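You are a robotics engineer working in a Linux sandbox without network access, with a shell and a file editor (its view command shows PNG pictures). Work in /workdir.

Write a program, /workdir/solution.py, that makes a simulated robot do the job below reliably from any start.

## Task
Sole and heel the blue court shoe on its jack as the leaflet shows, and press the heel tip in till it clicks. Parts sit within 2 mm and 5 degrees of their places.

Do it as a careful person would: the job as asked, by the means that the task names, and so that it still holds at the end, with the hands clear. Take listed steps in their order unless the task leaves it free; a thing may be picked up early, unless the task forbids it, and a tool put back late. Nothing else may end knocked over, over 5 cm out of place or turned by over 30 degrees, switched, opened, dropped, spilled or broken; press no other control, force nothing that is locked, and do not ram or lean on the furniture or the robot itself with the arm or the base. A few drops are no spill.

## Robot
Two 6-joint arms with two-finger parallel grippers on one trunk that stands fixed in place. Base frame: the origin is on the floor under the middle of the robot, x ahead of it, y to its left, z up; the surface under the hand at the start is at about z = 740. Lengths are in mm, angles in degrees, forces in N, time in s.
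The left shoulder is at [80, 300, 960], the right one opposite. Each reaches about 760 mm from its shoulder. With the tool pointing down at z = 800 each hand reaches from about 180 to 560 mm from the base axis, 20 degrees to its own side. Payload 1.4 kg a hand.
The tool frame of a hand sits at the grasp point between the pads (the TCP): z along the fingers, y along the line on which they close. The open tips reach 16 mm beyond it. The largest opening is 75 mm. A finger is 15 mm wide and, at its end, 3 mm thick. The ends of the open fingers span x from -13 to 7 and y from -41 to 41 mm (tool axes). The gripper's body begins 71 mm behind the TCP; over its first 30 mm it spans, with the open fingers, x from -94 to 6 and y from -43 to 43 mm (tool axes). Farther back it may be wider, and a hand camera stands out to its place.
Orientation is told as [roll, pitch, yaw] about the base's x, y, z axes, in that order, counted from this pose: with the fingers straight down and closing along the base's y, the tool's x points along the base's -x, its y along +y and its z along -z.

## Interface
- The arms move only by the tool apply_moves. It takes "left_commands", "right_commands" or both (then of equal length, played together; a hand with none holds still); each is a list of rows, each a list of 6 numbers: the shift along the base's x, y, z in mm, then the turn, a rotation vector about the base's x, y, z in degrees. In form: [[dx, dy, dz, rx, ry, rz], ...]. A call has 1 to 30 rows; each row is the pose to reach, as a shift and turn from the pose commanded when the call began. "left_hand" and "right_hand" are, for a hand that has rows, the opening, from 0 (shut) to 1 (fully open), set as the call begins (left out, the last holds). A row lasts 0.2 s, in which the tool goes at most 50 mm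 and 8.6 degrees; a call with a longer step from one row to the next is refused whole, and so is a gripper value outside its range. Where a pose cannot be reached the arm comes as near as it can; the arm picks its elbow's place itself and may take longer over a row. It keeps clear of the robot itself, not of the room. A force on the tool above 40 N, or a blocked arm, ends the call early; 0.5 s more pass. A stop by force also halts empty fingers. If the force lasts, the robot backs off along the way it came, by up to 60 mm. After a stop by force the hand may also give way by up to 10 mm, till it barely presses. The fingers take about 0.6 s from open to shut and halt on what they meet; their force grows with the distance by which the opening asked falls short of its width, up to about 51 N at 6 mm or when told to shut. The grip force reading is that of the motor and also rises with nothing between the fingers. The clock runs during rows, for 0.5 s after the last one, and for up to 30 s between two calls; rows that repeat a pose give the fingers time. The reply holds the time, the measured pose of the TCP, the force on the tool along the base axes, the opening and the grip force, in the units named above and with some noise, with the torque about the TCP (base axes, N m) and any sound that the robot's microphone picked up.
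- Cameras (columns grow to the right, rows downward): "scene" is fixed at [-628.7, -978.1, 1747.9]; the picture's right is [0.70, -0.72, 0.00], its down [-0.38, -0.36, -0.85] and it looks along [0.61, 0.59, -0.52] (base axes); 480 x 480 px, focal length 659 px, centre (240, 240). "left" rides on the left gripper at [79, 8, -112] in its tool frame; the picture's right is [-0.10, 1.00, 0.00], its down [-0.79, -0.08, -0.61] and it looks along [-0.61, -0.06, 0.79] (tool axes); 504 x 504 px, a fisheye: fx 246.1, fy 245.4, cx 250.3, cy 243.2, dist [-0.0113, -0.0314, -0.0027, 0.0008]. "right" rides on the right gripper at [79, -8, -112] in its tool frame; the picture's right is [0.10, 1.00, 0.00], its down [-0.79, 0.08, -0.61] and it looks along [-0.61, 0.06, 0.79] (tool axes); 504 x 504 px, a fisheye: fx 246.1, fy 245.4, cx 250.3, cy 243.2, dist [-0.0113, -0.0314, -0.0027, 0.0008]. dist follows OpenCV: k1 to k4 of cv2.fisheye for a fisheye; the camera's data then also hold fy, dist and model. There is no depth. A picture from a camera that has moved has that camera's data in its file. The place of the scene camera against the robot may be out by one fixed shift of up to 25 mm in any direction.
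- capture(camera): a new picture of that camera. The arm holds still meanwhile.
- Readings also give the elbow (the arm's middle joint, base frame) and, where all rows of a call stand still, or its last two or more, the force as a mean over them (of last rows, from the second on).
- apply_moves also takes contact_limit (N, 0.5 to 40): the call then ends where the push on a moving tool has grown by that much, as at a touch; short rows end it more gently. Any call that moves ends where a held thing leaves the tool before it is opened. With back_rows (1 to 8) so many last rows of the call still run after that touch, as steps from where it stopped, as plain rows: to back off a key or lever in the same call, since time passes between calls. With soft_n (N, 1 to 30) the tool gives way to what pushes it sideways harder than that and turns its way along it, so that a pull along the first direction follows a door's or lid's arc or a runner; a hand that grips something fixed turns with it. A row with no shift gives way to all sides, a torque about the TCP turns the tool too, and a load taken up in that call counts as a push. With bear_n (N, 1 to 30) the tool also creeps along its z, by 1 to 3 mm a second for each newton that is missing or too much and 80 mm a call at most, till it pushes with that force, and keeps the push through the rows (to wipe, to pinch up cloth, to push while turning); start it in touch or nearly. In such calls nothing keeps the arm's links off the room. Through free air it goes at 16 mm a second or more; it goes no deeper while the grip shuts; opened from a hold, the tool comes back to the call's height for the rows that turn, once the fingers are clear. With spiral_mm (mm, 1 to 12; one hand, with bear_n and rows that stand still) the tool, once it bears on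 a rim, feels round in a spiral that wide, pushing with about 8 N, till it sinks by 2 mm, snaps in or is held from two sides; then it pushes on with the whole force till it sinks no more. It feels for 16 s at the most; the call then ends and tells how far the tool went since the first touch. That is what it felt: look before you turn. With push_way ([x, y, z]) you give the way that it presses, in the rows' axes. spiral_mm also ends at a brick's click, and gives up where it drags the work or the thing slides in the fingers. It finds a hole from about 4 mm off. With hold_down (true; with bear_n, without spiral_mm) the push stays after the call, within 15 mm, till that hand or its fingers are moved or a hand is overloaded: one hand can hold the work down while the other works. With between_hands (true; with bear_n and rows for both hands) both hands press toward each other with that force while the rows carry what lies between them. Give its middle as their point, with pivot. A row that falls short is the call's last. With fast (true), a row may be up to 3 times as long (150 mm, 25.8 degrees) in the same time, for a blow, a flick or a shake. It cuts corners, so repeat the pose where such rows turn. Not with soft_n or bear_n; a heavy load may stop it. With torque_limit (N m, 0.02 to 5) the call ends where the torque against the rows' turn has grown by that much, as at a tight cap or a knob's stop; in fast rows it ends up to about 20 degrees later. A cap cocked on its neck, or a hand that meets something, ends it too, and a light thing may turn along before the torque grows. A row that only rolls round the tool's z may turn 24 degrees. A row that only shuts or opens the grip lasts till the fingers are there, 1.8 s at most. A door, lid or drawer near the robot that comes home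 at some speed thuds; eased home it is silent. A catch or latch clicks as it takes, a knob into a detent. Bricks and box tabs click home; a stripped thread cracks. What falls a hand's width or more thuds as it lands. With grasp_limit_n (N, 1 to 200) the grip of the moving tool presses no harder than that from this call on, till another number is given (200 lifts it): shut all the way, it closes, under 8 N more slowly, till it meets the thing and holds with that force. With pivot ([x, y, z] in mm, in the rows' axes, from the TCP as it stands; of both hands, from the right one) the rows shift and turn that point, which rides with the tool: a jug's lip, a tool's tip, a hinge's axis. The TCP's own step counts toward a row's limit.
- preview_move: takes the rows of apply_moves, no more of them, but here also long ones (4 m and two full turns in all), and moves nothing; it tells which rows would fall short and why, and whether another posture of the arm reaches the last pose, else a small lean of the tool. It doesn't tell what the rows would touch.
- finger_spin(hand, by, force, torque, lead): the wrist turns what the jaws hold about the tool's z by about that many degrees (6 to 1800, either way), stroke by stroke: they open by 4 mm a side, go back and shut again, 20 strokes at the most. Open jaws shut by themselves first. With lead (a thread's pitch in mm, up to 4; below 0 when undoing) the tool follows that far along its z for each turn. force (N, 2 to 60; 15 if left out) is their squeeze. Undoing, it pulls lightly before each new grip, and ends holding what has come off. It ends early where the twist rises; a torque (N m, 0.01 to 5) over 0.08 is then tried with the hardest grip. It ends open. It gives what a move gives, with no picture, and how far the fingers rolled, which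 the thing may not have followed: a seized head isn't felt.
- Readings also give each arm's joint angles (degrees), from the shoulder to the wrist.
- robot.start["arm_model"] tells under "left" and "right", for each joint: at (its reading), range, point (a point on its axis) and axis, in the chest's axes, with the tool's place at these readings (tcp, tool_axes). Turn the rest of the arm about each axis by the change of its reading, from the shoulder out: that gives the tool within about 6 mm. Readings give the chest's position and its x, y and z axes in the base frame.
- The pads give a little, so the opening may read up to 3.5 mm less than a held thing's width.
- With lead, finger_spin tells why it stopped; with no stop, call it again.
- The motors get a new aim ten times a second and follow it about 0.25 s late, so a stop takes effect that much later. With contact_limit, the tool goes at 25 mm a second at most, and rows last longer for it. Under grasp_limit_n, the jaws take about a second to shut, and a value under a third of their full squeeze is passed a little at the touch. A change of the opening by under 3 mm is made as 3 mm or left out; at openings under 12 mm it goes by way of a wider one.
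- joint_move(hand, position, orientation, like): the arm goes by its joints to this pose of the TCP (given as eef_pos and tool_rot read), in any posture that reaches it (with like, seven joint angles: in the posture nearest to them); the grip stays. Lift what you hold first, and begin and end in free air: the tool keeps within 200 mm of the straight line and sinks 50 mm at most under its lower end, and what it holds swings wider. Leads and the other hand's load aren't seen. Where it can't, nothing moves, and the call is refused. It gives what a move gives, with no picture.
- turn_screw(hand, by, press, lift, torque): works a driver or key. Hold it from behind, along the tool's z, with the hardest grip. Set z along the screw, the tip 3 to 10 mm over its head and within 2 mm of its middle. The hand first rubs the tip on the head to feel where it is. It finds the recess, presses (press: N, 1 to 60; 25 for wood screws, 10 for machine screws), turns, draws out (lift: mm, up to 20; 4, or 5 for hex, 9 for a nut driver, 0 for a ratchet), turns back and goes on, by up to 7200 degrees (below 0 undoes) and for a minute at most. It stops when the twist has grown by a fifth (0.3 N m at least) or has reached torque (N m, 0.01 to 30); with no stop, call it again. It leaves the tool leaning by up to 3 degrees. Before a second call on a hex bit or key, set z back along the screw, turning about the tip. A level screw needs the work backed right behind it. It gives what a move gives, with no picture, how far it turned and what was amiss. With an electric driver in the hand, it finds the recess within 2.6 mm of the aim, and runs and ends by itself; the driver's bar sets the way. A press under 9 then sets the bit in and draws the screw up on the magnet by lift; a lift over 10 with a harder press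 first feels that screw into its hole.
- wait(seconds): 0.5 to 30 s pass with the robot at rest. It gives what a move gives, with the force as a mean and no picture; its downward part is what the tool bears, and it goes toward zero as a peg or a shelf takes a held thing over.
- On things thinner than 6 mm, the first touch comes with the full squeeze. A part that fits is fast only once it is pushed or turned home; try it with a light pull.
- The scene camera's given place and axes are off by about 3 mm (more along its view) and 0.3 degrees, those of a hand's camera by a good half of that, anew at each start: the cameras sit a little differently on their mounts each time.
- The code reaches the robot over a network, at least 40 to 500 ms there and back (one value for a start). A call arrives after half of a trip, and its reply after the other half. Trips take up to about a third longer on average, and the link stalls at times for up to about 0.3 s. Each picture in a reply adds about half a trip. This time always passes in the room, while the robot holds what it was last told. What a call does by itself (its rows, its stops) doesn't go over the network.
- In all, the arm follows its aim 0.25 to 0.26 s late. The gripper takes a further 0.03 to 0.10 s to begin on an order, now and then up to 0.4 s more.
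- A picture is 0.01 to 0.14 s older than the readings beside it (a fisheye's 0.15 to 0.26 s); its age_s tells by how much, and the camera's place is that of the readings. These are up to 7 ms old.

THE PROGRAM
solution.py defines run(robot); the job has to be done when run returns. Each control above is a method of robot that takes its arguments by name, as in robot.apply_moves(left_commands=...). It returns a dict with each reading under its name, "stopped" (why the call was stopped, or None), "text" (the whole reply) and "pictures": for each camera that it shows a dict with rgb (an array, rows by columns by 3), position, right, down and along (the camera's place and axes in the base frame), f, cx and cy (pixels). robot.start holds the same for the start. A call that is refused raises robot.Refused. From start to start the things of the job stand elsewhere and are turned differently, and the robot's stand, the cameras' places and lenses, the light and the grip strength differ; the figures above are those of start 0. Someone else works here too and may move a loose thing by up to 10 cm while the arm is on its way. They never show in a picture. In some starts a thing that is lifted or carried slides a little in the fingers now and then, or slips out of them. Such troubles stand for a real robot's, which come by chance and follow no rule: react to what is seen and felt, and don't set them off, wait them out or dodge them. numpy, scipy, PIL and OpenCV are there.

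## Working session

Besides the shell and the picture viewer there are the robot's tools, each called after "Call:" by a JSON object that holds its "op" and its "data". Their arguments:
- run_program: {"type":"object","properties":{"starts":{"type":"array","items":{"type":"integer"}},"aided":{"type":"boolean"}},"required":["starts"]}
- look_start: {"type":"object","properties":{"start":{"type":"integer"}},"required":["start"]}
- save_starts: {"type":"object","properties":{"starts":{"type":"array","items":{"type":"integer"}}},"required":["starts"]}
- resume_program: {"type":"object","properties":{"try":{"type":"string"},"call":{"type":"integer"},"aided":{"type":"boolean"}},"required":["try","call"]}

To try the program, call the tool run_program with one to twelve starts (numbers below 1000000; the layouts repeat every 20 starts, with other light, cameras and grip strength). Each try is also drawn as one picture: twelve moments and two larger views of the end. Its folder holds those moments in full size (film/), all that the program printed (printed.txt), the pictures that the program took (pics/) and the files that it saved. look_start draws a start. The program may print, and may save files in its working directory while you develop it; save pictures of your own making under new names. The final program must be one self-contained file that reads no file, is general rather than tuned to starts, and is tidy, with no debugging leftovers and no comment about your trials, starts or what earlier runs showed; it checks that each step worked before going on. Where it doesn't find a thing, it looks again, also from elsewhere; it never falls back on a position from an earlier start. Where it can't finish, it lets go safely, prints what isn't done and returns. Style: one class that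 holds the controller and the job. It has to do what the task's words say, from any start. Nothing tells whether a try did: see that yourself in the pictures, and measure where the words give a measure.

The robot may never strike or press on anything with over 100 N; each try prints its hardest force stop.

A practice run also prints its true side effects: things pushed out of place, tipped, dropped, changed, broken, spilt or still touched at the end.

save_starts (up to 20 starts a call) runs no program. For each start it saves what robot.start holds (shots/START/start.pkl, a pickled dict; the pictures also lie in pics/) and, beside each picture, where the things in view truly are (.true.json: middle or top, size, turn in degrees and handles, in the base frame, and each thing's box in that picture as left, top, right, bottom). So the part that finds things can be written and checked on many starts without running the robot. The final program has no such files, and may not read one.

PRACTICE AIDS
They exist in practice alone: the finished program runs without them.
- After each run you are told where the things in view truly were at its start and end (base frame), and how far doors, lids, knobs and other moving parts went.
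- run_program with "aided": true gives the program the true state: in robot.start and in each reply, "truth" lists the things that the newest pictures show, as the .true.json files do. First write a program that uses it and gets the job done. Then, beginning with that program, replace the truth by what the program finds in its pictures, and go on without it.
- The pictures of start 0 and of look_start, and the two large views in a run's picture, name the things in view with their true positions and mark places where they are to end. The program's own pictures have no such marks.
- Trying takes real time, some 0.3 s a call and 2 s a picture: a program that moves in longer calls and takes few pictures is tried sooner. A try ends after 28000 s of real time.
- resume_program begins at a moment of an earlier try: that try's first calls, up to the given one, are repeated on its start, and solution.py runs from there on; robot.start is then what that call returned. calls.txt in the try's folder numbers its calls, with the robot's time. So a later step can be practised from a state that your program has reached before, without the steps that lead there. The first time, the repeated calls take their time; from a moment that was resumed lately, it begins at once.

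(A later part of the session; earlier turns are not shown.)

```bash
cd /workdir && cat src/c_vision.py
```

```text
# ---------------------------------------------------------------- fitting shapes to pictures

TINT = {  # weights of log red, green and blue under which a thing stands out from the bench
    'shoe': (.7, .3, -.3), 'shank': (.2, .4, .4), 'cork': (1, .2, -.4), 'sole': (1, .2, -.4), 'tread': (-2, 0, 1.6),
    'heel': (-.8, -.8, 1.5), 'plate': (.8, .6, -.8), 'tip': (-.9, -.3, .2), 'holder': (.4, .4, .2)}


def prepare(picture):
    rgb = picture['rgb'].astype(np.float32)
    mixed = cv2.GaussianBlur(rgb @ np.float32([(.35, .5, .15), (.7, -.6, -.1), (-.25, -.45, .7)]).T, (0, 0), .7)
    return Record(focal=np.array([picture['f'], picture['fy']]), centre=np.array([picture['cx'], picture['cy']]) + .5,
                  bend=np.r_[np.flip(picture['dist']), 1], tones={0: np.log(rgb + 20)}, pose=None, solids={}, balls=None,
                  slopes=[cv2.Scharr(mixed, -1, *way, scale=1 / 32) for way in ((1, 0), (0, 1))])


def project(view, points):
    r = np.hypot(points[..., 0], points[..., 1]) + 1e-9
    angle = np.arctan2(r, points[..., 2])
    radius = angle * np.polyval(view.bend, np.minimum(angle, 1.3) ** 2)
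    return points[..., :2] * (radius / r)[..., None] * view.focal + view.centre


def sample(image, pixels):
    u = pixels.astype(np.float32)
    return cv2.remap(image, u[..., 0], u[..., 1], cv2.INTER_LINEAR, borderMode=cv2.BORDER_REPLICATE)


def in_picture(view, pixels):
    """Which pixels lie in the lens's circle and are not covered by the gripper's body."""
    u, v = np.moveaxis(pixels - view.centre, -1, 0)
    return (np.hypot(u, v) < 236) & ((v < 52) | (np.abs(u) > 175))


def behind(points, triangles, slack=1.2):
    """Which points (camera frame) lie behind one of the triangles."""
    a, b, c = triangles.astype(np.float32).swapaxes(0, 1)
    volume = (np.cross(a, b) * c).sum(1)
    u, v, w = (points.astype(np.float32) @ (np.cross(p, q) * np.sign(volume)[:, None]).T for p, q in ((a, b), (b, c), (c, a)))
    nearer = (1 - slack / np.linalg.norm(points, axis=1)).astype(np.float32)[:, None]
    return ((u > 0) & (v > 0) & (w > 0) & ((u + v + w) * nearer > np.abs(volume))).any(1)


def covered(view, points, name=None):
    """Which points (camera frame) are hidden by the other things or by the other arm."""
    ray, far = unit(points), np.linalg.norm(points, axis=1)
    if not len(points):
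        return far > 0
    along = np.minimum(ray @ view.balls[:, :3].T, far[:, None])
    hidden = (((ray[:, None] * along[..., None] - view.balls[:, :3]) ** 2).sum(2) < view.balls[:, 3] ** 2).any(1)
    for other, triangles in view.solids.items():
        corners = unit(triangles.reshape(-1, 3))
        middle = unit(corners.mean(0))
        near = ~hidden & (ray @ middle > (corners @ middle).min())
        if other != name and near.any():
            hidden[near] = behind(points[near], triangles)
    return hidden


def outline(view, name, shape_, pose):
    """The edge points of a thing that a picture should show: pixels, outward normals, weights and slopes by the twist."""
    T = inverse(view.pose) @ pose
    R, points = T[:3, :3], carry(T, shape_.points)
    facing = (shape_.normals * (inverse(T)[:3, 3] - shape_.points)).sum(2) > 0
    border = facing[0] != facing[1]
    i = np.flatnonzero((border | (shape_.sharp & facing.all(0))) & (points[:, 2] > 20))
    i = i[in_picture(view, project(view, points[i]))]
    i = i[~behind(points[i], carry(T, shape_.triangles))]
    exposed = ~covered(view, points[i], name)
    i, share = i[exposed], exposed.sum() / max(1, len(i))
    pixels = project(view, points[i])
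    slope = np.stack([project(view, points[i] + .01 * axis) - pixels for axis in R.T], 2) / .01
    along, outward = ((slope @ way[i, :, None])[..., 0] for way in (shape_.along, shape_.outward))
    normals = unit(along)[:, ::-1] * [1, -1]
    normals *= np.where((normals * outward).sum(1) < 0, -1, 1)[:, None]
    clear = border[i] | (shape_.kind[i] == MARK)
    weight = shape_.weight[i] * np.minimum(1, np.linalg.norm(along, axis=1) * shape_.length[i] / 2.2) * np.where(clear, 1, .5)
    return Record(index=i, share=share, pixels=pixels, normals=normals, weight=weight, clear=clear, bold=clear & (shape_.kind[i] != PLAIN),
                  slope=np.concatenate([slope, -slope @ skew(shape_.points[i])], 2))


def match(view, edge, reach):
    """For each edge point the way to the picture's edge along its normal, how distinct that is and its polarity."""
    n, t = edge.normals, edge.normals[:, ::-1] * [1, -1]
    s = np.arange(-np.ceil(2.5 * reach + 1), np.ceil(2.5 * reach + 1) + .1, .5)
    line = edge.pixels[:, None] + s[:, None] * n[:, None]
    gx, gy = (sum(sample(g, line + k * t[:, None]) for k in (-.8, .8)) / 2 for g in view.slopes)
    across, aside = (gx * way[:, 0, None, None] + gy * way[:, 1, None, None] for way in (n, t))
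    strength = np.linalg.norm(across, axis=2)
    before, peak, after = strength[:, :-2], strength[:, 1:-1], strength[:, 2:]
    is_peak = (peak >= before) & (peak > after)
    place = s[1:-1] + is_peak * .25 * (before - after) / np.minimum(before - 2 * peak + after, -1e-6)
    merit = np.maximum(peak - .8 * np.linalg.norm(aside, axis=2)[:, 1:-1], 0) ** 2 * is_peak
    merit = merit / (merit + 4) * np.sqrt(peak / (strength.max(1, keepdims=True) + 1e-6))
    gap, shift = (way @ edge.pixels.T - (way * edge.pixels).sum(1)[:, None] for way in (n, t))
    twin = (np.abs(shift) < 2) & (np.abs(n @ n.T) > .85) & (np.abs(gap) > .35 + .3 * np.abs(shift))
    low, high = np.where(twin & (gap < 0), gap, -99).max(1), np.where(twin & (gap > 0), gap, 99).min(1)
    if reach < 1.6:
        merit *= (place > low[:, None] / 2) & (place < high[:, None] / 2)
    best = np.arange(len(n)), (merit * np.exp(-.5 * (place / reach) ** 2)).argmax(1)
    return Record(way=place[best], merit=merit[best], alone=np.clip((np.minimum(-low, high) - .5) / 2.5, .1, 1),
                  polarity=np.tanh(across[:, 1:-1, 0][best] / 15))


def evidence(view, name, body, pose, reach):
    """What the edges of one picture within this reach tell about a thing's twist, and how well they fit."""
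    edge = outline(view, name, body, pose)
    if len(edge.index) < 8:
        return Record(curvature=np.zeros((6, 6)), pull=np.zeros(6), quality=0, points=0, share=0)
    found = match(view, edge, reach)
    weight = edge.weight * found.merit * found.alone / (1 + (found.way / (.7 * reach)) ** 2) ** 2 / .8 ** 2
    A = np.c_[(edge.normals[:, None] @ edge.slope)[:, 0], found.polarity, edge.clear]
    H, g = A.T @ (A * weight[:, None]), A.T @ (weight * found.way)
    glare = H[:6, 6:] @ np.linalg.inv(H[6:, 6:] + np.diag([1 / .3 ** 2, 1 / .15 ** 2]))
    hits, counted = np.minimum(1, found.merit / .6) * np.exp(-(found.way / 1.2) ** 2), edge.weight * edge.clear
    return Record(curvature=H[:6, :6] - glare @ H[6:, :6], pull=g[:6] - glare @ g[6:],
                  quality=counted @ hits / (counted.sum() + 1), points=counted.sum(), share=edge.share)


def refine(views, name, body, pose, doubt, reaches=(2.2, 1.5, 1.1, 1)):
    """The pose that best fits the edges near a guess, with what the pictures tell about it."""
    moved = np.zeros(6)
    for reach in reaches:
        fits = [evidence(view, name, body, pose, reach) for view in views]
        curvature, pull = sum(fit.curvature for fit in fits), sum(fit.pull for fit in fits)
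        step = np.linalg.solve(np.eye(6) + doubt @ curvature, doubt @ pull - moved)
        pose, moved = pose @ screw(step), moved + step
    return Record(**{**vars(fits[0]), 'pose': pose, 'curvature': curvature, 'pull': pull - curvature @ step})


def blurred(view, width):
    level = int(width / .75)
    if level not in view.tones:
        view.tones[level] = cv2.GaussianBlur(view.tones[0], (0, 0), level * .4)
    return view.tones[level]


def standing_out(name, step):
    return .6 * np.tanh(step @ np.float32(TINT[name]) / .4) + .4 * np.tanh(np.sqrt((step * step) @ np.float32([1, 1, 1])) / .5)


def contrast(view, name, pose, twists, width):
    """How well a thing stands out by its tint, for each of many small twists of its pose."""
    edge = outline(view, name, MESH[name], pose)
    i = np.flatnonzero(edge.bold)
    if len(i) < 6:
        return np.zeros(len(twists))
    i = i[::len(i) // 70 + 1]
    points, out = MESH[name].points[edge.index[i]], edge.normals[i] * width
    pixels = project(view, carry(inverse(view.pose) @ pose, points + twists[:, None, :3] - points @ skew(twists[:, 3:])))
    score = standing_out(name, sample(blurred(view, width), pixels - out) - sample(blurred(view, width), pixels + out))
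    return score @ edge.weight[i] / (edge.weight[i].sum() + 3)


def blur_of(view, name, pose, doubt):
    """By how many pixels a thing's edges may be off."""
    edge = outline(view, name, MESH[name], pose)
    A = (edge.normals[:, None] @ edge.slope)[:, 0]
    return np.sqrt(((A @ doubt) * A).sum() / max(1, len(A)))


def close_in(view, name, pose, doubt, random):
    """Narrow a vague pose down by trying many poses, till its edges are within reach."""
    for _ in range(6):
        blur = blur_of(view, name, pose, doubt)
        if blur < 1.5:
            break
        draws = random.normal(size=(1000, 6))
        twists = draws @ np.linalg.cholesky(doubt + np.diag(spread(.01, .01) ** 2)).T
        score = contrast(view, name, pose, twists, np.clip(blur / 1.8, 1.5, 9)) - .004 * (draws ** 2).sum(1)
        best = twists[np.argsort(-score)[:25]]
        pose, doubt = pose @ screw(best[:8].mean(0)), np.cov(best.T) + .08 * doubt
    return pose


def search(view, name, pose, doubt, random, tries=3):
    """The best fit of a thing within the doubt about its pose."""
    fits = [refine([view], name, MESH[name], pose, doubt)]
    if blur_of(view, name, pose, doubt) > 1.2:
        while len(fits) <= tries and not any(fit.quality > .82 for fit in fits):
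            start = close_in(view, name, pose, doubt, random)
            fits.append(refine([view], name, MESH[name], start, doubt, (3, 2.2, 1.5, 1.1, 1)))
    return max(fits, key=lambda fit: fit.quality * fit.points / (fit.points + 5))


def doubt_about(name, pose, shift, degrees):
    """Covariance of a thing's twist, from the spread of its middle and its turn along the axes that pose is given in."""
    A = adjoint(frame(MESH[name].middle, pose[:3, :3].T))
    return A @ np.diag(spread(shift, degrees) ** 2) @ A.T


def weigh(views, name, pose):
    """Follow one guess through several pictures: the pose that they agree on, and how well it fits them."""
    size, slack = np.ptp(MESH[name].points[:, 0]), doubt_about(name, pose, 1, .4)
    doubt = doubt_about(name, pose, 3, 300 / size + 1)
    joint = refine(views, name, MESH[name], pose, doubt, (5, 4, 3, 3, 2.2, 2.2, 1.5))
    doubt = np.linalg.inv(np.linalg.inv(doubt) + joint.curvature / 4) + slack
    fits = [refine([view], name, MESH[name], joint.pose, doubt, (2, 1.2, 1)) for view in views]
    points = np.array([fit.points for fit in fits])
    scores = np.array([min(1, fit.share + .2) * (.7 * fit.quality + .3 * contrast(view, name, fit.pose, np.zeros((1, 6)), 2)[0])
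                       for fit, view in zip(fits, views)])
    return Record(pose=joint.pose, doubt=doubt, score=points @ scores / (points.sum() + 4), merit=points @ (scores - .4))


def blobs(views, name, grid, free):
    """Points of a level grid (3 mm apart) where a patch of the thing's tint and size shows, the clearest first."""
    size, scores, count = np.ptp(MESH[name].points[:, 1]) / 3, [], .5
    for view in views:
        points = carry(inverse(view.pose), grid)
        pixels = project(view, points)
        shown = free & in_picture(view, pixels)
        shown[shown] = ~covered(view, points[shown], name)
        tone = sample(view.tones[0] @ np.float32(TINT[name]), pixels)
        inner, outer = (cv2.GaussianBlur(tone * shown, (0, 0), s) / (cv2.GaussianBlur(shown * 1., (0, 0), s) + 1e-3)
                        for s in (size / 4, size / 1.5))
        scores.append((inner - outer) * shown)
        count = count + shown
    score = sum(scores) / count
    peaks = (score > .03) & (score >= cv2.dilate(score, np.ones((int(size) | 1,) * 2)))
    order = np.argsort(-score[peaks])[:4]
    sharpness = [s[peaks].clip(0, .3) / np.linalg.norm(grid[peaks] - v.pose[:3, 3], axis=1) ** 2 for s, v in zip(scores, views)]
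    return [(grid[peaks][k], [views[j] for j in np.argsort([-s[k] for s in sharpness])]) for k in order]


def silhouette(views, name, poses, width):
    """How well a thing's outline stands out in several pictures, over a width in mm, for each of many poses."""
    body, sums = MESH[name], np.zeros((2, len(poses)))
    i = np.flatnonzero((body.kind != PLAIN) & (body.weight > .5))
    i = i[::len(i) // 75 + 1]
    for view in views:
        T = inverse(view.pose) @ poses
        eye = inverse(T)[:, :3, 3]
        first, second = (eye @ n[i].T > (n[i] * body.points[i]).sum(1) for n in body.normals)
        k, j = np.nonzero((first != second) | (first & (body.kind[i] == MARK)))
        ray = eye[k] - body.points[i[j]]
        out = np.cross(body.along[i[j]], unit(ray))
        weight = np.linalg.norm(out, axis=1)
        out *= (width * np.sign((out * body.outward[i[j]]).sum(1)) / (weight + 1e-6))[:, None]
        pixels = project(view, np.einsum('kab,skb->ska', T[k, :3, :3], np.array([-ray - out, out - ray])))
        weight *= in_picture(view, pixels[0])
        u, v = np.moveaxis(pixels.clip(0, len(view.tones[0]) - 1) + .5, -1, 0).astype(int)
        inner, outer = blurred(view, width * view.focal[0] / np.linalg.norm(T[0, :3, 3]))[v, u]
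        sums += [np.bincount(k, w, len(poses)) for w in (weight * standing_out(name, inner - outer), weight)]
    return sums[0] / (sums[1] + 4 * len(views))


def anneal(views, name, spot, poses, random):
    """Breed poses of a thing round this spot, from these turns, till they match the pictures. Gives the distinct best."""
    size, middle = np.ptp(MESH[name].points, axis=0), MESH[name].middle
    poses = frame(spot + random.normal(size=(len(poses), 3)) * [3, 3, 5]) @ poses
    poses = poses @ frame(random.normal(size=(len(poses), 3)) * size * [.13, .13, 0])
    for width in size[0] ** .5 * np.array([.85, .7, .55, .42, .32, .24, .18, .14]):
        score = silhouette(views, name, poses @ frame(-middle), width)
        order = np.argsort(-score)[:400]
        turns = poses[order, :3, :3].reshape(-1, 9)
        rank = np.tril(turns @ turns.T > 1 + 2 * np.cos(30 * DEG), -1).sum(1)
        best = order[np.argsort(.006 * rank - score[order])[:60]]
        found = [(score[k], poses[k] @ frame(-middle)) for k in order[rank == 0]]
        steps = random.normal(size=(12, len(best), 6)) * (width * .3 + .4) * np.linspace(0, 1.5, 12)[:, None, None] ** .5
        poses = (poses[best] @ frame(steps[..., :3], Rotation.from_rotvec(steps[..., 3:].reshape(-1, 3) * 2.5 / size[0])
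                                     .as_matrix().reshape(12, -1, 3, 3))).reshape(-1, 4, 4)
    return found
```

```bash
cd /workdir && cat src/d_a_space.py src/d_b_grips.py src/e_a_state.py
```

```text
# ---------------------------------------------------------------- room taken up by the things and the hands

TABLE = 740
SEAT_HEIGHT = 844
BOXES = {  # x, y and z ranges in each thing's frame; for BENT things z counts from the arch
    'shoe': [(-214, -95, -43, 46, -45, 2.5), (-95, 28, -33, 31, -120, 2.5), (-205, -95, -26, 26, -150, 0),
             (-7, 7, -5, 5, 0, 42), (-185, -93, -6, 6, 0, 11)],
    'shank': [(-118, 13, -13, 12, 0, 2.5)],
    'cork': [(-198, -128, -27, 31, 39.5, 42)],
    'sole': [(-211, -95, -40, 43, 2.5, 6.5), (-95, 27, -32, 29, 2.5, 6.5)],
    'tread': [(-203, -130, -28, 32, 46, 49.5)],
    'heel': [(-30, 26, -28, 28, 6.5, 14), (-26, 22, -23, 23, 14, 24), (-22, 18, -19, 19, 24, 38.3)],
    'plate': [(-18, 17, -17.5, 17.5, 38.3, 41.3)],
    'tip': [(-18, 17, -17.5, 17.5, 41.8, 49.6), (-2, 2, -2, 2, 30, 42)],
    'holder': [(-11, 11, -11, 11, 25.8, 41.8)],
    'board': [(-120, 120, -78, 78, -20, 0)],
    'rest': [(-120, 120, -70, 70, -20, 0)],
    'leaflet': [(0, 150, -700, 700, -50, 315), (-25, 150, 270, 700, -50, 315), (-25, 150, -700, -270, -50, 315)],
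    'bench': [(-900, 900, -900, 900, -99, 0), (-400, 400, 340, 900, 0, 45), (-400, 400, -900, -430, 0, 35)],
    'anything': [(-220, 220, -380, 380, -200, 0)]}
BENT = ('shoe', 'shank', 'sole')
CAMERA = {hand: frame([79, 7.65 * s, -112.3], np.array([[-.0975 * s, .9952, 0], [-.7872, -.0771 * s, -.6118],
                                                        [-.6089, -.0597 * s, .791]]).T) for hand, s in SIDE.items()}


def box_distance(name, T, points):
    p = carry(inverse(T), points.reshape(-1, 3))
    if name in BENT:
        p[:, 2] -= arch(p[:, 0])
    nearest = np.full(len(p), np.inf)
    for box in np.reshape(BOXES[name], (-1, 3, 2)):
        d = np.maximum(box[:, 0] - p, p - box[:, 1])
        nearest = np.minimum(nearest, np.linalg.norm(np.maximum(d, 0), axis=1) + np.minimum(d.max(1), 0))
    return nearest.reshape(points.shape[:-1])


def finger_balls(opening):
    """Centres and radii of small balls along the edges of both fingers."""
    rings = np.concatenate([finger_rings(opening, side) for side in (1, -1)], 1)
    edge = np.concatenate([np.linspace(rings[0], rings[1], 3)[:-1], np.linspace(rings[1], rings[2], 3)]).reshape(-1, 3)
    return np.c_[edge, np.zeros(len(edge))]


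def hand_balls(hand):
    body = [(x, y, -82, 17) for x in (-82, -44, -6) for y in (-31, 0, 31)]
    return np.array(body + [(-44, 0, -120, 38), (86, 8.5 * SIDE[hand], -121.5, 18), (20, 0, -121, 9), (50, 0, -121, 9)], float)


def arm_balls(hand, q, riding):
    """Balls (centres, radii) that fill the arm at joint angles q, with those that ride on the tool."""
    T, points, _ = arm_chain(hand, q)
    forearm = [points[..., 2, :] + t * (points[..., 3, :] - points[..., 2, :]) for t in (0, .3, .55, .8, 1)]
    centres = np.concatenate([carry(T, riding[:, :3]), np.stack(forearm + [points[..., 4, :]], -2)], -2)
    return centres, np.r_[riding[:, 3], 55, 50, 45, 45, 45, 42]


# ---------------------------------------------------------------- ways to hold the parts

GRIPS = {  # x of the grip, how far the fingertips reach under the upper side, leeway in that, heading of the gripped edges
    'shank': (-27, 3.5, .9, 0), 'cork': (-149, 4.5, 1.2, -3), 'sole': (-55, 10, 2, 5.5), 'tread': (-156, 3.8, .7, -3),
    'heel': (-6, 8, 1.3, 0), 'plate': (-6, 2.7, .6, 0), 'tip': (-5, 5.5, 1, 0)}
OUTLINES = {'shank': SHANK, 'cork': CORK, 'sole': SOLE, 'tread': TREAD, **dict.fromkeys(PARTS[4:], dee(*HEEL[-1]))}
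GUIDES = {  # for each part the points that must meet the post or the pins, and the lifts at which they do
    'shank': ([(0, 0), PINS[2, :2]], (41.8, 8.7)), 'cork': (PINS[:2, :2], (11.3,)), 'sole': ([(0, 0), PINS[0, :2]], (39.3, 8.8)),
    'tread': (PINS[:2, :2], (4.8,)), 'heel': ([(-12, 0), (12, 0)], (35.3,)), 'plate': ([(-12, 0), (12, 0)], (3.5,)),
    'tip': ([(-8, 0), (8, 0)], (12.3,))}


def grips_of(name):
    """Tool poses in a part's frame that pinch it by its edges, with the width between the fingers and a cost."""
    x, depth, _, edges = GRIPS[name]
    top = FACES[name][1] + arch(x)
    border = np.linspace(OUTLINES[name], np.roll(OUTLINES[name], 1, 0), 12).reshape(-1, 2)
    face = np.linspace(*(np.roll([(6, 0, -11.4), (6.2, 0, 15.3), (-5.4, 0, 15.3), (-29.6, 0, -11.4)], k, 0) for k in (0, 1)), 60).reshape(-1, 3)
    poses, widths, costs = [], [], []
    for angle in np.arange(0, 360, 15 if name in PARTS[4:] else 180):
        along = frame([x * (np.cos(angle * DEG) ** 2 if name in PARTS[4:] else 1), 0, top]) @ turn(Z, angle + edges)
        points = carry(inverse(along), ring(border, top))
        across = points[np.abs(points[:, 0]) < 5, 1]
        for lean in np.arange(-45, 61, 5):
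            T = turn(Y, -lean) @ DOWN
            finger = carry(T, face)
            touching = finger[finger[:, 2] < finger[:, 2].min() + max(2, depth - 2), 0]
            shift = -(touching.min() + touching.max()) / 2, (across.min() + across.max()) / 2, -depth - finger[:, 2].min()
            poses.append(along @ frame(shift) @ T)
            widths.append(np.ptp(across))
            costs.append(((lean - 5) / 25) ** 2 + 1.5 * np.sin(angle * DEG) ** 2 + 4 * np.sin(2 * angle * DEG) ** 2)
    return Record(poses=np.array(poses), widths=np.array(widths), costs=np.array(costs))


HOLDS = {name: grips_of(name) for name in PARTS}


# ---------------------------------------------------------------- the controller and the job

ARM_ERRORS = np.array([  # what the readings do not show, as mean and spread; six numbers to a row
    [np.zeros(6), np.array([2, 2, 2, 2, 2, 2]) * DEG],  # the joints' zero points
    [np.array([0, .05, .07, .3, 1, 0]) * DEG, np.array([0, .05, .07, .3, .5, .3]) * DEG],  # their give under load
    [np.array([-.15, 0, 0, 0, 0, 0]) * DEG, np.array([.08, .05, .05, .05, .05, .05]) * DEG],  # their play
    [np.zeros(6), np.array([.07, .05, .06, .1, .12, .12]) * DEG],  # what changes from move to move
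    [np.zeros(6), spread(4, .5)],  # the shoulder's place
    [np.zeros(6), spread(1.5, .2)]])  # the camera's seat
SQUARE = np.arange(-16, 17, 4)
HOMES = {  # where to look first, against the shoe: middle, reach and headings
    'sole': ((-95, 140, -62), (80, 70), SQUARE), 'shank': ((-65, 210, -64), (80, 70), SQUARE),
    'cork': ((-160, -105, -85), (60, 60), SQUARE), 'tread': ((-30, -105, -85), (60, 60), SQUARE),
    'plate': ((-95, -195, -85), (60, 60), SQUARE), 'holder': ((-170, -195, -88), (60, 60), SQUARE),
    'heel': ((-80, -200, -84), (170, 130), None), 'tip': ((-80, -200, -92), (170, 130), None)}
SUPPORTS = {  # heights of a part's origin when it lies level on its stand, the board or the bench
    'shank': (760,), 'sole': (757.5,), 'cork': (718.3, 708.6, 700.6), 'tread': (712.1, 702.1, 694.1), 'heel': (741.5, 733.5),
    'plate': (719.7, 709.7, 701.7), 'tip': (722.2,), 'holder': (722.2,)}
STANCES = {'tip': (-34, 0, 180)}
FRICTION = np.array([.15, 1, .45, .2, .25, .3]) * DEG


class Cobbler:
    """Keeps a joint estimate of the arms' errors and the things' poses, and does the job with it."""

    def __init__(self, robot):
        self.robot, self.reply = robot, robot.start
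        self.random = np.random.default_rng(0)
        self.q = {hand: read_joints(hand, robot.start) for hand in SIDE}
        self.aim = dict(self.q)
        self.lag, self.bias = ({hand: np.zeros(6) for hand in SIDE} for _ in range(2))
        self.trust = dict.fromkeys(SIDE, 0)
        self.opening = dict.fromkeys(SIDE, 75.)
        self.fixtures = {'bench': frame([450, 0, TABLE]), 'anything': frame([430, 0, 900]),
                         'leaflet': frame([490, 0, TABLE]) @ turn(Y, 31)}
        self.poses, self.holder_of, self.views, self.done = {}, {}, [], []
        self.slots = {'left': np.arange(36), 'right': np.arange(36, 72)}
        self.slots.update({name: 72 + 6 * i + np.arange(6) for i, name in enumerate(MESH)})
        self.state, spreads = (np.r_[np.tile(ARM_ERRORS[:, k].ravel(), 2), np.zeros(6 * len(MESH))] for k in (0, 1))
        self.doubt = np.diag(spreads ** 2)

    # ------------------------------------------------------------ the estimate

    def errors(self, hand, q):
        """How far the joints lie from these readings, the loads on them and the shoulder's true pose."""
        zero, give, play, wobble, stand, _ = self.state[self.slots[hand]].reshape(6, 6)
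        load, shoulder = gravity_torques(*arm_chain(hand, q)), frame([60, 300 * SIDE[hand], 960])
        return zero + give * load + play * self.lag[hand] + wobble, load, shoulder @ screw(stand) @ inverse(shoulder)

    def tool(self, hand):
        """The true tool pose, and how its twist in the base frame depends on the state."""
        error, load, base = self.errors(hand, self.q[hand])
        T, points, axes = arm_chain(hand, self.q[hand] + error)
        joints, slope = joint_twists(points, axes), np.zeros((6, len(self.state)))
        slope[:, self.slots[hand][:30]] = np.c_[joints, joints * load, joints * self.lag[hand], joints, adjoint(frame(points[0]))]
        return base @ T, slope

    def eye(self, hand):
        T, slope = self.tool(hand)
        seat = self.slots[hand][30:]
        T = T @ CAMERA[hand] @ screw(self.state[seat])
        slope[:, seat] = adjoint(T)
        return T, slope

    def locate(self, name):
        if name in SIDE:
            return self.tool(name)
        T, slope = self.tool(self.holder_of[name]) if name in self.holder_of else (np.eye(4), np.zeros((6, len(self.state))))
        T = T @ self.poses[name]
        slope[:, self.slots[name]] = adjoint(T)
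        return T, slope

    def pose(self, name):
        return self.locate(name)[0]

    def relation(self, origin, name):
        """A thing's pose in a frame (given with its slope), and the slope of its own twist."""
        T, slope = self.locate(name)
        return inverse(origin[0]) @ T, adjoint(inverse(T)) @ (slope - origin[1])

    def absorb(self, relation, pose, curvature, pull=np.zeros(6)):
        """Kalman update with a measurement of a relative pose."""
        total = np.zeros(len(self.state))
        for _ in range(3):
            T, slope = relation()
            gain = self.doubt @ slope.T @ np.linalg.inv(np.eye(6) + curvature @ slope @ self.doubt @ slope.T)
            step = gain @ (pull + curvature @ (twist_of(inverse(T) @ pose) + slope @ total)) - total
            total += step
            self.state[:72] += step[:72]
            for name in self.poses:
                self.poses[name] = self.poses[name] @ screw(step[self.slots[name]])
        self.doubt -= gain @ curvature @ slope @ self.doubt
        self.doubt = (self.doubt + self.doubt.T) / 2

    def loosen(self, name, shift, degrees):
        """Allow for a thing having moved by about so much along and about its own axes."""
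        self.doubt[np.ix_(self.slots[name], self.slots[name])] += doubt_about(name, np.eye(4), shift, degrees)

    def put(self, name, pose, doubt):
        i = self.slots[name]
        self.poses[name] = pose
        self.holder_of.pop(name, None)
        self.doubt[i] = self.doubt[:, i] = 0
        self.doubt[np.ix_(i, i)] = doubt

    def hand_over(self, name, hand):
        """From now on the thing rides with this hand, or (None) with the bench."""
        origin = self.tool(hand) if hand else (np.eye(4), 0)
        self.poses[name], slope = self.relation(origin, name)
        self.holder_of.pop(name, None)
        if hand:
            self.holder_of[name] = hand
        change = np.eye(len(self.state))
        change[self.slots[name]] = slope
        self.doubt = change @ self.doubt @ change.T

    def expect(self, name, pose, shift, degrees, origin=None):
        """Take in that a thing lies about so, in the base frame or in that of another thing."""
        self.absorb(lambda: self.relation(self.locate(origin) if origin else (np.eye(4), 0), name), pose,
                    np.linalg.inv(doubt_about(name, pose, shift, degrees)))

    def note(self, reply):
        """Take in the readings after a move."""
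        self.reply = reply
        for hand in SIDE:
            q, wobble = read_joints(hand, reply), self.slots[hand][18:24]
            way = np.abs(q - self.q[hand]).max()
            kept = np.exp(-way / .3) * (.8 if way > .06 * DEG else 1)
            self.q[hand], self.opening[hand] = q, reply[hand + '_opening']
            self.lag[hand] = np.tanh(2 * (self.aim[hand] - q) / FRICTION)
            self.state[wobble] *= kept
            self.doubt[wobble] *= kept
            self.doubt[:, wobble] *= kept
            self.doubt[wobble, wobble] += (1 - kept ** 2) * ARM_ERRORS[3, 1] ** 2
        for name in self.holder_of:
            self.loosen(name, .08, .15)

    # ------------------------------------------------------------ seeing

    def stage(self, view, hand, tool=None):
        """Tell a view where its camera is (or would be, at that tool pose) and what may stand in its way."""
        tools = {h: tool if h == hand and tool is not None else self.pose(h) for h in SIDE}
        view.pose = tools[hand] @ CAMERA[hand] @ screw(self.state[self.slots[hand][30:]])
        to_eye = inverse(view.pose)
        view.solids = {name: carry(to_eye @ self.pose(name), MESH[name].triangles) for name in self.poses}
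        view.solids.update({h: carry(to_eye @ tools[h], finger_mesh(self.opening[h]).triangles) for h in SIDE})
        if 'shoe' in self.poses:
            corners = carry(to_eye @ self.fixtures['leaflet'], [(0, -215, 0), (0, 215, 0), (0, 215, 310), (0, -215, 310)])
            view.solids['leaflet'] = corners[[(0, 1, 2), (0, 2, 3)], :]
        centres, radii = arm_balls(OTHER[hand], self.true_joints(OTHER[hand]), hand_balls(OTHER[hand]))
        view.balls = np.c_[carry(to_eye, centres), radii]

    def observe(self, view, hand, name, loose=False):
        """Fit a thing where it is expected in a new picture, or near there if it is loose. A poor fit is not used."""
        T, slope = self.relation(self.eye(hand), name)
        pose, doubt = view.pose @ T, slope @ self.doubt @ slope.T
        fit = search(view, name, pose, doubt, self.random, 2)
        if loose and fit.points > 12:
            for shift, degrees in ((1, 2), (3, 7)):
                if fit.quality < .88:
                    again = search(view, name, pose, doubt + doubt_about(name, np.eye(4), shift, degrees), self.random, 2)
                    if again.quality > max(.55, fit.quality + .09) and again.points > .7 * fit.points:
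                        fit = again
                        self.loosen(name, shift, degrees)
        fit.good = fit.points > 12 and fit.quality > .5
        if fit.good:
            self.trust_fit(view, hand, name, fit, doubt_about(name, np.eye(4), .12, 25 / np.ptp(MESH[name].points[:, 0])))
        return fit

    def trust_fit(self, view, hand, name, fit, floor):
        soften = np.linalg.inv(np.eye(6) + fit.curvature @ floor)
        self.absorb(lambda: self.relation(self.eye(hand), name), inverse(view.pose) @ fit.pose, soften @ fit.curvature, soften @ fit.pull)
        self.stage(view, hand)

    def observe_fingers(self, view, hand):
        """Learn how the camera sits from where it shows its own fingers."""
        self.stage(view, hand)
        T, slope = self.relation(self.eye(hand), hand)
        fit = refine([view], hand, finger_mesh(self.opening[hand]), view.pose @ T, slope @ self.doubt @ slope.T, (4, 3, 2, 1.5, 1))
        if fit.quality > .5:
            self.trust_fit(view, hand, hand, fit, np.diag(spread(.25, .2) ** 2))

    def detect(self, views, name, middle, reach, headings=None):
        """The best fit of a thing anywhere round this middle."""
        size, others = np.ptp(MESH[name].points[:, 0]), {other: self.pose(other) for other in self.poses if other != name}
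        x, y = (np.arange(-r, r + 1, 3.) for r in reach)
        grid = middle + np.stack(np.broadcast_arrays(x[:, None], y, 0), -1)
        free = np.all([grid[..., 0] > 0] + [box_distance(other, T, grid) > 5 for other, T in others.items()], 0)
        if headings is None:
            headings = np.linspace(0, 360, int(18 + size / 4), endpoint=False)
        stances, lean = [turn(Y, angle) for angle in STANCES.get(name, (0,))], 12 if name == 'tip' else 3.5
        guesses = [(score - .02 * k, pose, best) for spot, best in blobs(views, name, grid, free)
                   for k, (score, pose) in enumerate(sweep(best[0], name, spot, stances, headings))]
        fits = []
        for _, pose, best in sorted(guesses, key=lambda guess: -guess[0])[:{'tip': 14, 'heel': 8}.get(name, 4)]:
            ray = np.r_[pose[:3, :3].T @ unit(carry(pose, MESH[name].middle) - best[0].pose[:3, 3]), 0, 0, 0]
            doubt = doubt_about(name, pose, 1.5 + size / 40, [lean, lean, 3 + 250 / size]) + np.outer(ray, ray) * 8 ** 2
            fit = weigh(best[:4], name, pose, doubt, self.random)
            points = carry(fit.pose, MESH[name].points)
            if points[:, 2].min() > TABLE - 9 and all(box_distance(other, T, points).min() > -6 for other, T in others.items()):
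                fits.append(fit)
        return max(fits, key=lambda fit: fit.score, default=None)

    def true_joints(self, hand):
        return arm_joints(hand, self.pose(hand))
```

```bash
cd /workdir && cat src/e_b_motion.py src/e_c_job.py
```

```text
    # ------------------------------------------------------------ keeping clear

    def obstacles(self):
        return {**self.fixtures, **{name: T for name, T in self.poses.items() if name not in self.holder_of}}

    def riding(self, hand):
        """Balls that ride on the tool: fingers, gripper, camera and what is held."""
        held = [carry(self.poses[name], MESH[name].points[::12]) for name, holder in self.holder_of.items() if holder == hand]
        return np.vstack([finger_balls(self.opening[hand]), hand_balls(hand)] + [np.c_[p, np.zeros(len(p))] for p in held])

    def clearance(self, hand, q, riding=None, skip=()):
        """The least distance between the arm and anything else, for each row of true joint angles."""
        centres, radii = arm_balls(hand, q, self.riding(hand) if riding is None else riding)
        d = np.where(radii < 40, centres[..., 0] - 125, np.inf)
        for name, T in self.obstacles().items():
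            if name not in skip:
                d = np.minimum(d, box_distance(name, T, centres))
        if OTHER[hand] not in skip:
            d = np.minimum(d, self.distance_to_arm(OTHER[hand], centres) - 8)
        return (d - radii).min(-1)

    def distance_to_arm(self, hand, points):
        centres, radii = arm_balls(hand, self.true_joints(hand), self.riding(hand))
        squares = (points ** 2).sum(-1)[..., None] - 2 * points @ centres.T + (centres ** 2).sum(-1)
        return (np.sqrt(np.maximum(squares, 0)) - radii).min(-1)

    def room(self, hand, q):
        """Degrees left to the nearest joint limit, for true joint angles."""
        return np.minimum(joint_room(q) + 1, joint_room(q + self.q[hand] - self.true_joints(hand)))

    def route(self, hand, goal):
        """Corners of a path in true joint angles that keeps clear of everything, or None."""
        ends = np.array([self.true_joints(hand), goal])
        tight = self.clearance(hand, ends) - 3

        def free(a, b):
            path = np.linspace(a, b, 22)
            need = (tight + 35 * np.linalg.norm(path[..., None, :] - ends, axis=-1)).min(-1)
            return (self.clearance(hand, path) > np.minimum(need, 22)).all(0)

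        def length(*corners):
            return sum(np.linalg.norm(b - a, axis=-1) for a, b in zip(corners, corners[1:]))

        if free(*ends):
            return [goal]
        lifted = arm_joints(hand, frame(np.outer([40, 80, 130], Z))[:, None] @ arm_chain(hand, ends)[0]).reshape(-1, 6)
        for scatter in (.15, .3, .45):
            via = ends[0] + (goal - ends[0]) * self.random.uniform(0, 1, (300, 1))
            via = np.r_[lifted, via + scatter * (self.random.normal(size=(300, 6)) * [.6, 1, 1, 1, 1, 1] - [0, 1, 0, 0, 0, 0])]
            via = via[(self.room(hand, via) > 2) & (self.clearance(hand, via) > 25)]
            via = via[np.argsort(length(ends[0], via, goal))[:45]]
            if len(via):
                first, last = (free(end + 0 * via, via) for end in ends)
                if (first & last).any():
                    return [via[first & last][0], goal]
                for a, b in sorted(((a, b) for a in via[first] for b in via[last]), key=lambda ab: length(ends[0], *ab, goal))[:40]:
                    if free(a, b):
                        return [a, b, goal]
        return None

    # ------------------------------------------------------------ moving

    def readings_for(self, hand, T):
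        """The joint readings at which the tool truly has this pose."""
        error, _, base = self.errors(hand, arm_joints(hand, T))
        return arm_joints(hand, inverse(base) @ T) - error

    def send(self, hand, aims, opening=None, **options):
        """Command the arm through these joint angles, with more rows where a step is too long for one."""
        corners, aims = [self.aim[hand]] + list(aims), []
        for a, b in zip(corners, corners[1:]):
            T = arm_chain(hand, np.linspace(a, b, 9))[0]
            steps = max(np.linalg.norm(np.diff(T[:, :3, 3], axis=0), axis=1).max() / 40,
                        np.linalg.norm(rotation_vector(T[1:] @ inverse(T[:-1])), axis=1).max() / 7.5)
            aims += list(np.linspace(a, b, int(8 * steps) + 2)[1:])
        if opening is not None:
            options[hand + '_hand'] = float(np.clip(opening / 75, 0, 1))
        for i in range(0, len(aims), 30):
            before, T = arm_chain(hand, self.aim[hand])[0], arm_chain(hand, np.array(aims[i:i + 30]))[0]
            options[hand + '_commands'] = np.c_[T[:, :3, 3] - before[:3, 3], rotation_vector(T @ inverse(before))].tolist()
            self.aim[hand] = aims[i:i + 30][-1]
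            self.note(self.robot.apply_moves(**options))
            if self.reply['stopped']:
                self.aim[hand], self.trust[hand] = self.q[hand], 0
                return False
        return True

    def set_fingers(self, hand, opening):
        self.send(hand, [self.aim[hand]] * 2, opening)

    def travel(self, hand, goal, opening=None):
        """Go to a tool pose by a free way. Tells whether the hand got there."""
        corners = self.route(hand, arm_joints(hand, goal))
        if corners is None:
            return False
        self.bias[hand], self.trust[hand] = np.zeros(6), 0
        return self.send(hand, np.repeat([self.readings_for(hand, arm_chain(hand, q)[0]) for q in corners], 2, 0), opening)

    def park(self, hand):
        return self.travel(hand, frame([340, 300 * SIDE[hand], 970]) @ turn(Y, -20) @ DOWN, 75)

    def slide(self, hand, goal, step=6):
        """Go straight to a nearby pose, with each joint's aim ahead of it by what its friction takes."""
        start = self.pose(hand)
        twist = twist_of(inverse(start) @ goal)
        shares = np.linspace(0, 1, int(np.linalg.norm(twist[:3]) / step) + 2)[1:-1]
        path = [self.readings_for(hand, T) for T in [start @ screw(twist * share) for share in shares] + [goal]]
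        way = path[-1] - self.q[hand]
        lead = FRICTION * np.clip(way / (.15 * DEG), -1, 1) + self.bias[hand]
        return self.send(hand, [q + lead for q in path + path[-1:]])

    def glide(self, hand, goal, hop=8):
        """Hop up and come down on a pose so that every joint arrives moving, and learn by how much it misses."""
        q, top = (self.readings_for(hand, frame(Z * lift) @ goal) for lift in (0, hop))
        side = np.where(np.abs(top - q) > .25 * DEG, np.sign(top - q), -1)
        top = q + side * np.maximum(np.abs(top - q), .25 * DEG)
        aims = [top + side * FRICTION * 1.2] * 2 + [q + (top - q) * share - side * FRICTION for share in (.7, .35, .1, 0, 0)]
        if self.send(hand, np.array(aims) + self.bias[hand]):
            self.trust[hand] += 1
            self.bias[hand] = self.bias[hand] + (q - self.q[hand]) / min(self.trust[hand], 3)

    def settle(self, hand, goal, miss, hop=8, tries=10):
        """Glide to the pose that goal() gives till miss() is under 1, asking a little less each time."""
        for k in range(tries):
            self.glide(hand, goal(), hop)
            if miss() < 1 + .06 * k:
                break

    # ------------------------------------------------------------ looking

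    def look(self, hand, loose=None):
        """Take a picture and update all that is near; the loose thing may have moved since it was last seen."""
        view = prepare(self.robot.capture(camera=hand)['pictures'][hand])
        self.stage(view, hand)
        fits = {}
        for name in sorted(self.poses, key=lambda name: (name == loose, name != 'shoe', -len(MESH[name].points))):
            if name == loose or np.linalg.norm(carry(self.pose(name), MESH[name].middle) - view.pose[:3, 3]) < 320:
                self.loosen(name, .03, .02)
                fits[name] = self.observe(view, hand, name, name == loose)
        self.views = self.views[-5:] + [view]
        return fits

    def viewpoints(self, hand, target, way, distance, count=1):
        """Tool poses from which the hand's camera sees the target along about this way, the best first."""
        n, draw = 10000, self.random.uniform
        T = turn(Z, draw(-120, 120, n)) @ turn(Y, draw(-70, 35, n)) @ turn(X, draw(-35, 35, n)) @ DOWN
        up, aside, far = draw(-.05, .6, n), draw(-.4, .4, n), distance * draw(.8, 1.9, n)
        ray = (T[:, :3, :3] @ unit(np.c_[-np.tan(up), aside, np.ones(n)])[..., None])[..., 0]
        T[:, :3, 3] = target - ray * far[:, None] - carry(T, CAMERA[hand][:3, 3])
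        q = arm_joints(hand, T)
        cost = ((np.arccos(np.clip(ray @ unit(np.asarray(way, float)), -1, 1)) / (14 * DEG)) ** 2 + (5 * np.log(far / distance)) ** 2
                + ((up - .22) / .3) ** 2 + (aside / .3) ** 2 + np.abs(q - self.q[hand]).sum(1) * .5)
        order, good = np.argsort(cost), []
        order = order[self.room(hand, q[order]) > 3]
        for batch in np.array_split(order, len(order) // 150 + 1):
            sight = target - ray[batch, None] * np.linspace(40, far[batch] - 20, 8).T[..., None]
            free = self.distance_to_arm(OTHER[hand], sight) > 5
            for name in ('shoe', 'leaflet'):
                if name in self.obstacles():
                    free &= box_distance(name, self.obstacles()[name], sight) > 2
            good += list(T[batch[free.all(1) & (self.clearance(hand, q[batch]) > 24)]])
            if len(good) >= count:
                break
        return good[:count]

    def view(self, hand, target, way, distance, loose=None):
        """Look at a point from about this way. Gives the fits, or None where the hand cannot get there."""
        for T in self.viewpoints(hand, np.asarray(target, float), way, distance, 3):
            if self.travel(hand, T, 75):
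                return self.look(hand, loose)
        return None

    def information(self, hand, T, name):
        """What a picture from this tool pose would tell about a thing's twist."""
        view = Record(**vars(self.views[-1]))
        self.stage(view, hand, T)
        edge = outline(view, name, MESH[name], self.pose(name))
        A = (edge.normals[:, None] @ edge.slope)[:, 0]
        return A.T @ (A * edge.weight[:, None])

    def watch(self, name):
        """Bring the free hand to where its camera adds most to what the holding hand sees of a part."""
        holder = self.holder_of[name]
        hand, middle = OTHER[holder], carry(self.pose(name), MESH[name].middle)
        known = self.information(holder, self.pose(holder), name) + np.linalg.inv(doubt_about(name, np.eye(4), 1, 1))
        poses = [T for ahead, down in ((0, .4), (.5, .5), (0, 1), (.7, 1.2), (-.4, .7))
                 for T in self.viewpoints(hand, middle, [ahead, -SIDE[hand], -down], 130 + np.ptp(MESH[name].points[:, 0]) / 4, 2)]
        slopes = np.vstack([np.c_[np.eye(3), -skew(p)] for p in ring(np.array(GUIDES[name][0]), FACES[name][0])])
        poses.sort(key=lambda T: np.trace(slopes @ np.linalg.solve(known + self.information(hand, T, name), slopes.T)))
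        return any(self.travel(hand, T, 75) for T in poses[:4])

    # ------------------------------------------------------------ finding things

    def find_shoe(self):
        target = np.array([440, 20, 865.])
        for hand, way in [('left', (.25, -.15, -1)), ('right', (.25, .15, -1)), ('left', (.5, -.5, -1)), ('right', (.5, .5, -1))] * 2:
            if self.view(hand, target, way, 290) is None:
                continue
            view = self.views[-1]
            fit = self.detect([view], 'shoe', np.array([450, 20, 865.]), (190, 230), np.arange(-24, 25, 6))
            if fit and fit.quality > .5:
                target = carry(fit.pose, MESH['shoe'].middle)
                fit = search(view, 'shoe', fit.pose, doubt_about('shoe', fit.pose, 2, 2), self.random)
                if fit.quality > .7 and fit.points > 190:
                    break
            self.park(hand)
        else:
            raise RuntimeError('the shoe is not to be seen')
        level = frame([*fit.pose[:2, 3], SEAT_HEIGHT]) @ turn(Z, heading(fit.pose))
        self.put('shoe', level, doubt_about('shoe', level, [30, 30, .01], [.01, .01, 5]))
        self.trust_fit(view, hand, 'shoe', fit, doubt_about('shoe', np.eye(4), .5, .3))
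        del self.fixtures['anything']
        for name, T in (('bench', frame([-90, 0, TABLE - SEAT_HEIGHT])), ('leaflet', frame([31, 0, TABLE - SEAT_HEIGHT]) @ turn(Y, 31)),
                        ('rest', frame([-90, 190, -35])), ('board', frame([-90, -170, -60]))):
            self.fixtures[name] = self.pose('shoe') @ T
        return hand

    def recent_views(self, name):
        """The last pictures, with the things that now stand in their way."""
        for view in self.views:
            view.solids.pop(name, None)
            view.solids.update({other: carry(inverse(view.pose) @ T, MESH[other].triangles)
                                for other, T in self.poses.items() if other != name and other not in self.holder_of})
        return self.views

    def spot(self, name, middle, reach, headings=None):
        """Search the last pictures for a thing. Tells whether it was found."""
        fit = self.detect(self.recent_views(name), name, middle, reach, headings)
        if fit is None or fit.score < .56:
            return False
        self.put(name, fit.pose, fit.doubt + doubt_about(name, fit.pose, 1, .7))
        return True

    def rest_level(self, name):
        """Where a thing is seen to lie level at the height of a known support, take that as exact."""
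        T, middle = self.pose(name), MESH[name].middle
        for height in SUPPORTS[name]:
            if tilt(T) < 4 and abs(carry(T, middle)[2] - middle[2] - height) < 3:
                level = turn(Z, heading(T))
                level[:3, 3] = [*(carry(T, middle) - carry(level, middle))[:2], height]
                self.expect(name, level, [99, 99, .4], [.2, .2, 99])

    def survey(self):
        """Find the shoe and the parts; seeing them from several sides also calibrates both arms."""
        for hand in SIDE:
            self.observe_fingers(prepare(self.robot.start['pictures'][hand]), hand)
        first = self.find_shoe()
        for hand in (first, OTHER[first]):
            s, homes = SIDE[hand], {name: home for name, home in HOMES.items() if home[0][1] * SIDE[hand] > 0}
            for way, distance in (((.2, -.3 * s, -1), 250), ((.3, -s, -1), 200), ((1, -.2 * s, -1), 210)):
                self.view(hand, carry(self.pose('shoe'), MESH['shoe'].middle * [1, 0, 0] + 20 * Z), way, distance)
            self.views = []
            middle = np.mean([home[0] for home in homes.values()], 0)
            for shift, way in (((0, 0, 0), (.2, 0, -1)), ((-40, 0, 0), (.5, .4 * s, -1)), ((30, 0, 0), (.4, -.5 * s, -1)), ((-30, 30 * s, 0), (0, -.2 * s, -1))):
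                self.view(hand, carry(self.pose('shoe'), middle + shift), way, 210)
                for name, (place, reach, headings) in homes.items():
                    if name not in self.poses and len(self.views) > (2 if name == 'tip' else 0):
                        self.spot(name, carry(self.pose('shoe'), place), reach, headings)
            for name in homes:
                if name in self.poses:
                    self.rest_level(name)
            self.park(hand)
        for fixture, name, T in (('board', 'cork', frame([-96, -41, 29.4])), ('rest', 'sole', frame([-92, 25, -9]))):
            if name in self.poses:
                self.fixtures[fixture] = self.pose(name) @ T

    # ------------------------------------------------------------ picking up

    def grip_costs(self, hand, name, pose, lift, skip):
        """For each way to hold a part, what it costs to do so at this pose and above it; infinite where it cannot."""
        grips = HOLDS[name]
        q = arm_joints(hand, frame(np.outer([0, lift], Z))[:, None] @ pose @ grips.poses)
        room, costs = self.room(hand, q).min(0), np.full(len(grips.widths), np.inf)
        for width in np.unique(grips.widths.round()):
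            i = np.flatnonzero((room > 2) & (grips.widths.round() == width))
            if len(i):
                body = self.clearance(hand, q[0, i], hand_balls(hand), (OTHER[hand],))
                fingers = self.clearance(hand, q[0, i], finger_balls(width + 10), (OTHER[hand], name, *skip))
                cost = np.maximum(0, 2 - room[i] / 6) ** 2 + np.maximum(0, 2 - body / 9) ** 2 + np.maximum(0, 2 - fingers / 2) ** 2
                costs[i] = np.where((body > 5) & (fingers > .5), cost + np.maximum(0, 3 - q[0, i, 2] / .35), np.inf)
        return costs

    def choose_grip(self, name):
        options = []
        for hand in SIDE:
            costs = (self.grip_costs(hand, name, self.pose(name), 45, ()) + HOLDS[name].costs
                     + self.grip_costs(hand, name, self.pose('shoe'), GUIDES[name][1][0] + 25, ('shoe', *self.done)))
            options.append((costs.min(), hand, costs.argmin()))
        cost, hand, k = min(options)
        if np.isinf(cost):
            raise RuntimeError('no hand can take the %s to the shoe' % name)
        return hand, HOLDS[name].poses[k], HOLDS[name].widths[k]

    def pick(self, name, hand, grip, width):
        """Take a part with this grip and lift it. Tells whether the hand holds it."""
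        def goal(lift=0):
            return frame(Z * lift) @ self.pose(name) @ grip

        def miss():
            off = carry(inverse(self.pose(name)) @ self.pose(hand), 13 * Z) - carry(grip, 13 * Z)
            return np.abs(off / [2, 2, GRIPS[name][2]]).max()

        if not self.travel(hand, goal(45), 75) or not self.look(hand, name)[name].good:
            return False
        for lift in (25, 10):
            self.glide(hand, goal(lift))
            if not self.look(hand, name)[name].good:
                return False
        self.set_fingers(hand, width + 11)
        for _ in range(3):
            self.settle(hand, goal, miss)
            if not self.look(hand, name)[name].good:
                self.slide(hand, goal(45), 12)
                return False
            if miss() < 1.4:
                break
        self.set_fingers(hand, 0)
        self.hand_over(name, hand)
        self.expect_gripped(name, grip)
        self.slide(hand, frame(Z * 35) @ self.pose(hand), 8)
        self.look(hand, name)
        return self.holds(name, width)

    def expect_gripped(self, name, grip):
        self.loosen(name, [.7, 2, .4], [1.5, 1.5, 3])
        self.expect(name, inverse(grip), [99, .7, 99], [99, 99, 3], self.holder_of[name])

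    def holds(self, name, width):
        return abs(self.opening[self.holder_of[name]] - width) < 7

    # ------------------------------------------------------------ fitting

    def offsets(self, name):
        """Where the part's guide points lie against their places, in the shoe's frame."""
        points = ring(np.array(GUIDES[name][0]), 0)
        points[:, 2] = FACES[name][0] + arch(points[:, 0]) - TIP_PIN[1] * (name == 'tip')
        return carry(inverse(self.pose('shoe')) @ self.pose(name), points) - points

    def inspect(self, name):
        """Look at a part with both cameras; tells whether one of them saw it."""
        return any([self.look(hand, name)[name].good for hand in SIDE])

    def fit(self, name):
        """Thread the held part on the post and the pins, and let go of it on its seat."""
        hand, lifts = self.holder_of[name], GUIDES[name][1]

        def goal(lift):
            return self.pose('shoe') @ frame(Z * lift) @ inverse(self.poses[name])

        def miss(lift):
            off = self.offsets(name)
            return max(np.linalg.norm(off[:, :2], axis=1).max() / .6, abs(off[:, 2].mean() - lift) / 1.6)

        if not self.travel(hand, goal(lifts[0] + 25)):
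            raise RuntimeError('no free way to the shoe')
        self.look(hand, name)
        self.glide(hand, goal(lifts[0] + 12))
        self.watch(name)
        self.inspect(name)
        for lift in lifts:
            self.slide(hand, goal(lift + 7))
            self.inspect(name)
            for _ in range(6):
                for _ in range(3):
                    self.settle(hand, lambda: goal(lift + 2.5), lambda: miss(lift + 2.5))
                    self.inspect(name)
                    if miss(lift + 2.5) < 1.4:
                        break
                self.slide(hand, goal(lift - 5), 2.5)
                self.loosen(name, .3, 1)
                self.inspect(name)
                if self.offsets(name)[:, 2].max() < lift - 2:
                    break
                self.slide(hand, frame(Z * 8) @ self.pose(hand))
                self.inspect(name)
        self.slide(hand, goal(-2), 4)
        self.inspect(name)
        self.set_fingers(hand, self.opening[hand] + 10)
        self.hand_over(name, None)
        self.loosen(name, 1, 1.5)
        self.slide(hand, frame(Z * 40) @ self.pose(hand), 8)
        self.inspect(name)
        self.expect(name, np.eye(4), .4, .4, 'shoe')
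        self.done.append(name)
        self.slide(hand, frame(Z * 25) @ self.pose(hand), 15)

    def mount(self, name):
        hand, grip, width = self.choose_grip(name)
        self.park(OTHER[hand])
        if not self.pick(name, hand, grip, width):
            raise RuntimeError('the %s was not picked up' % name)
        self.fit(name)
```

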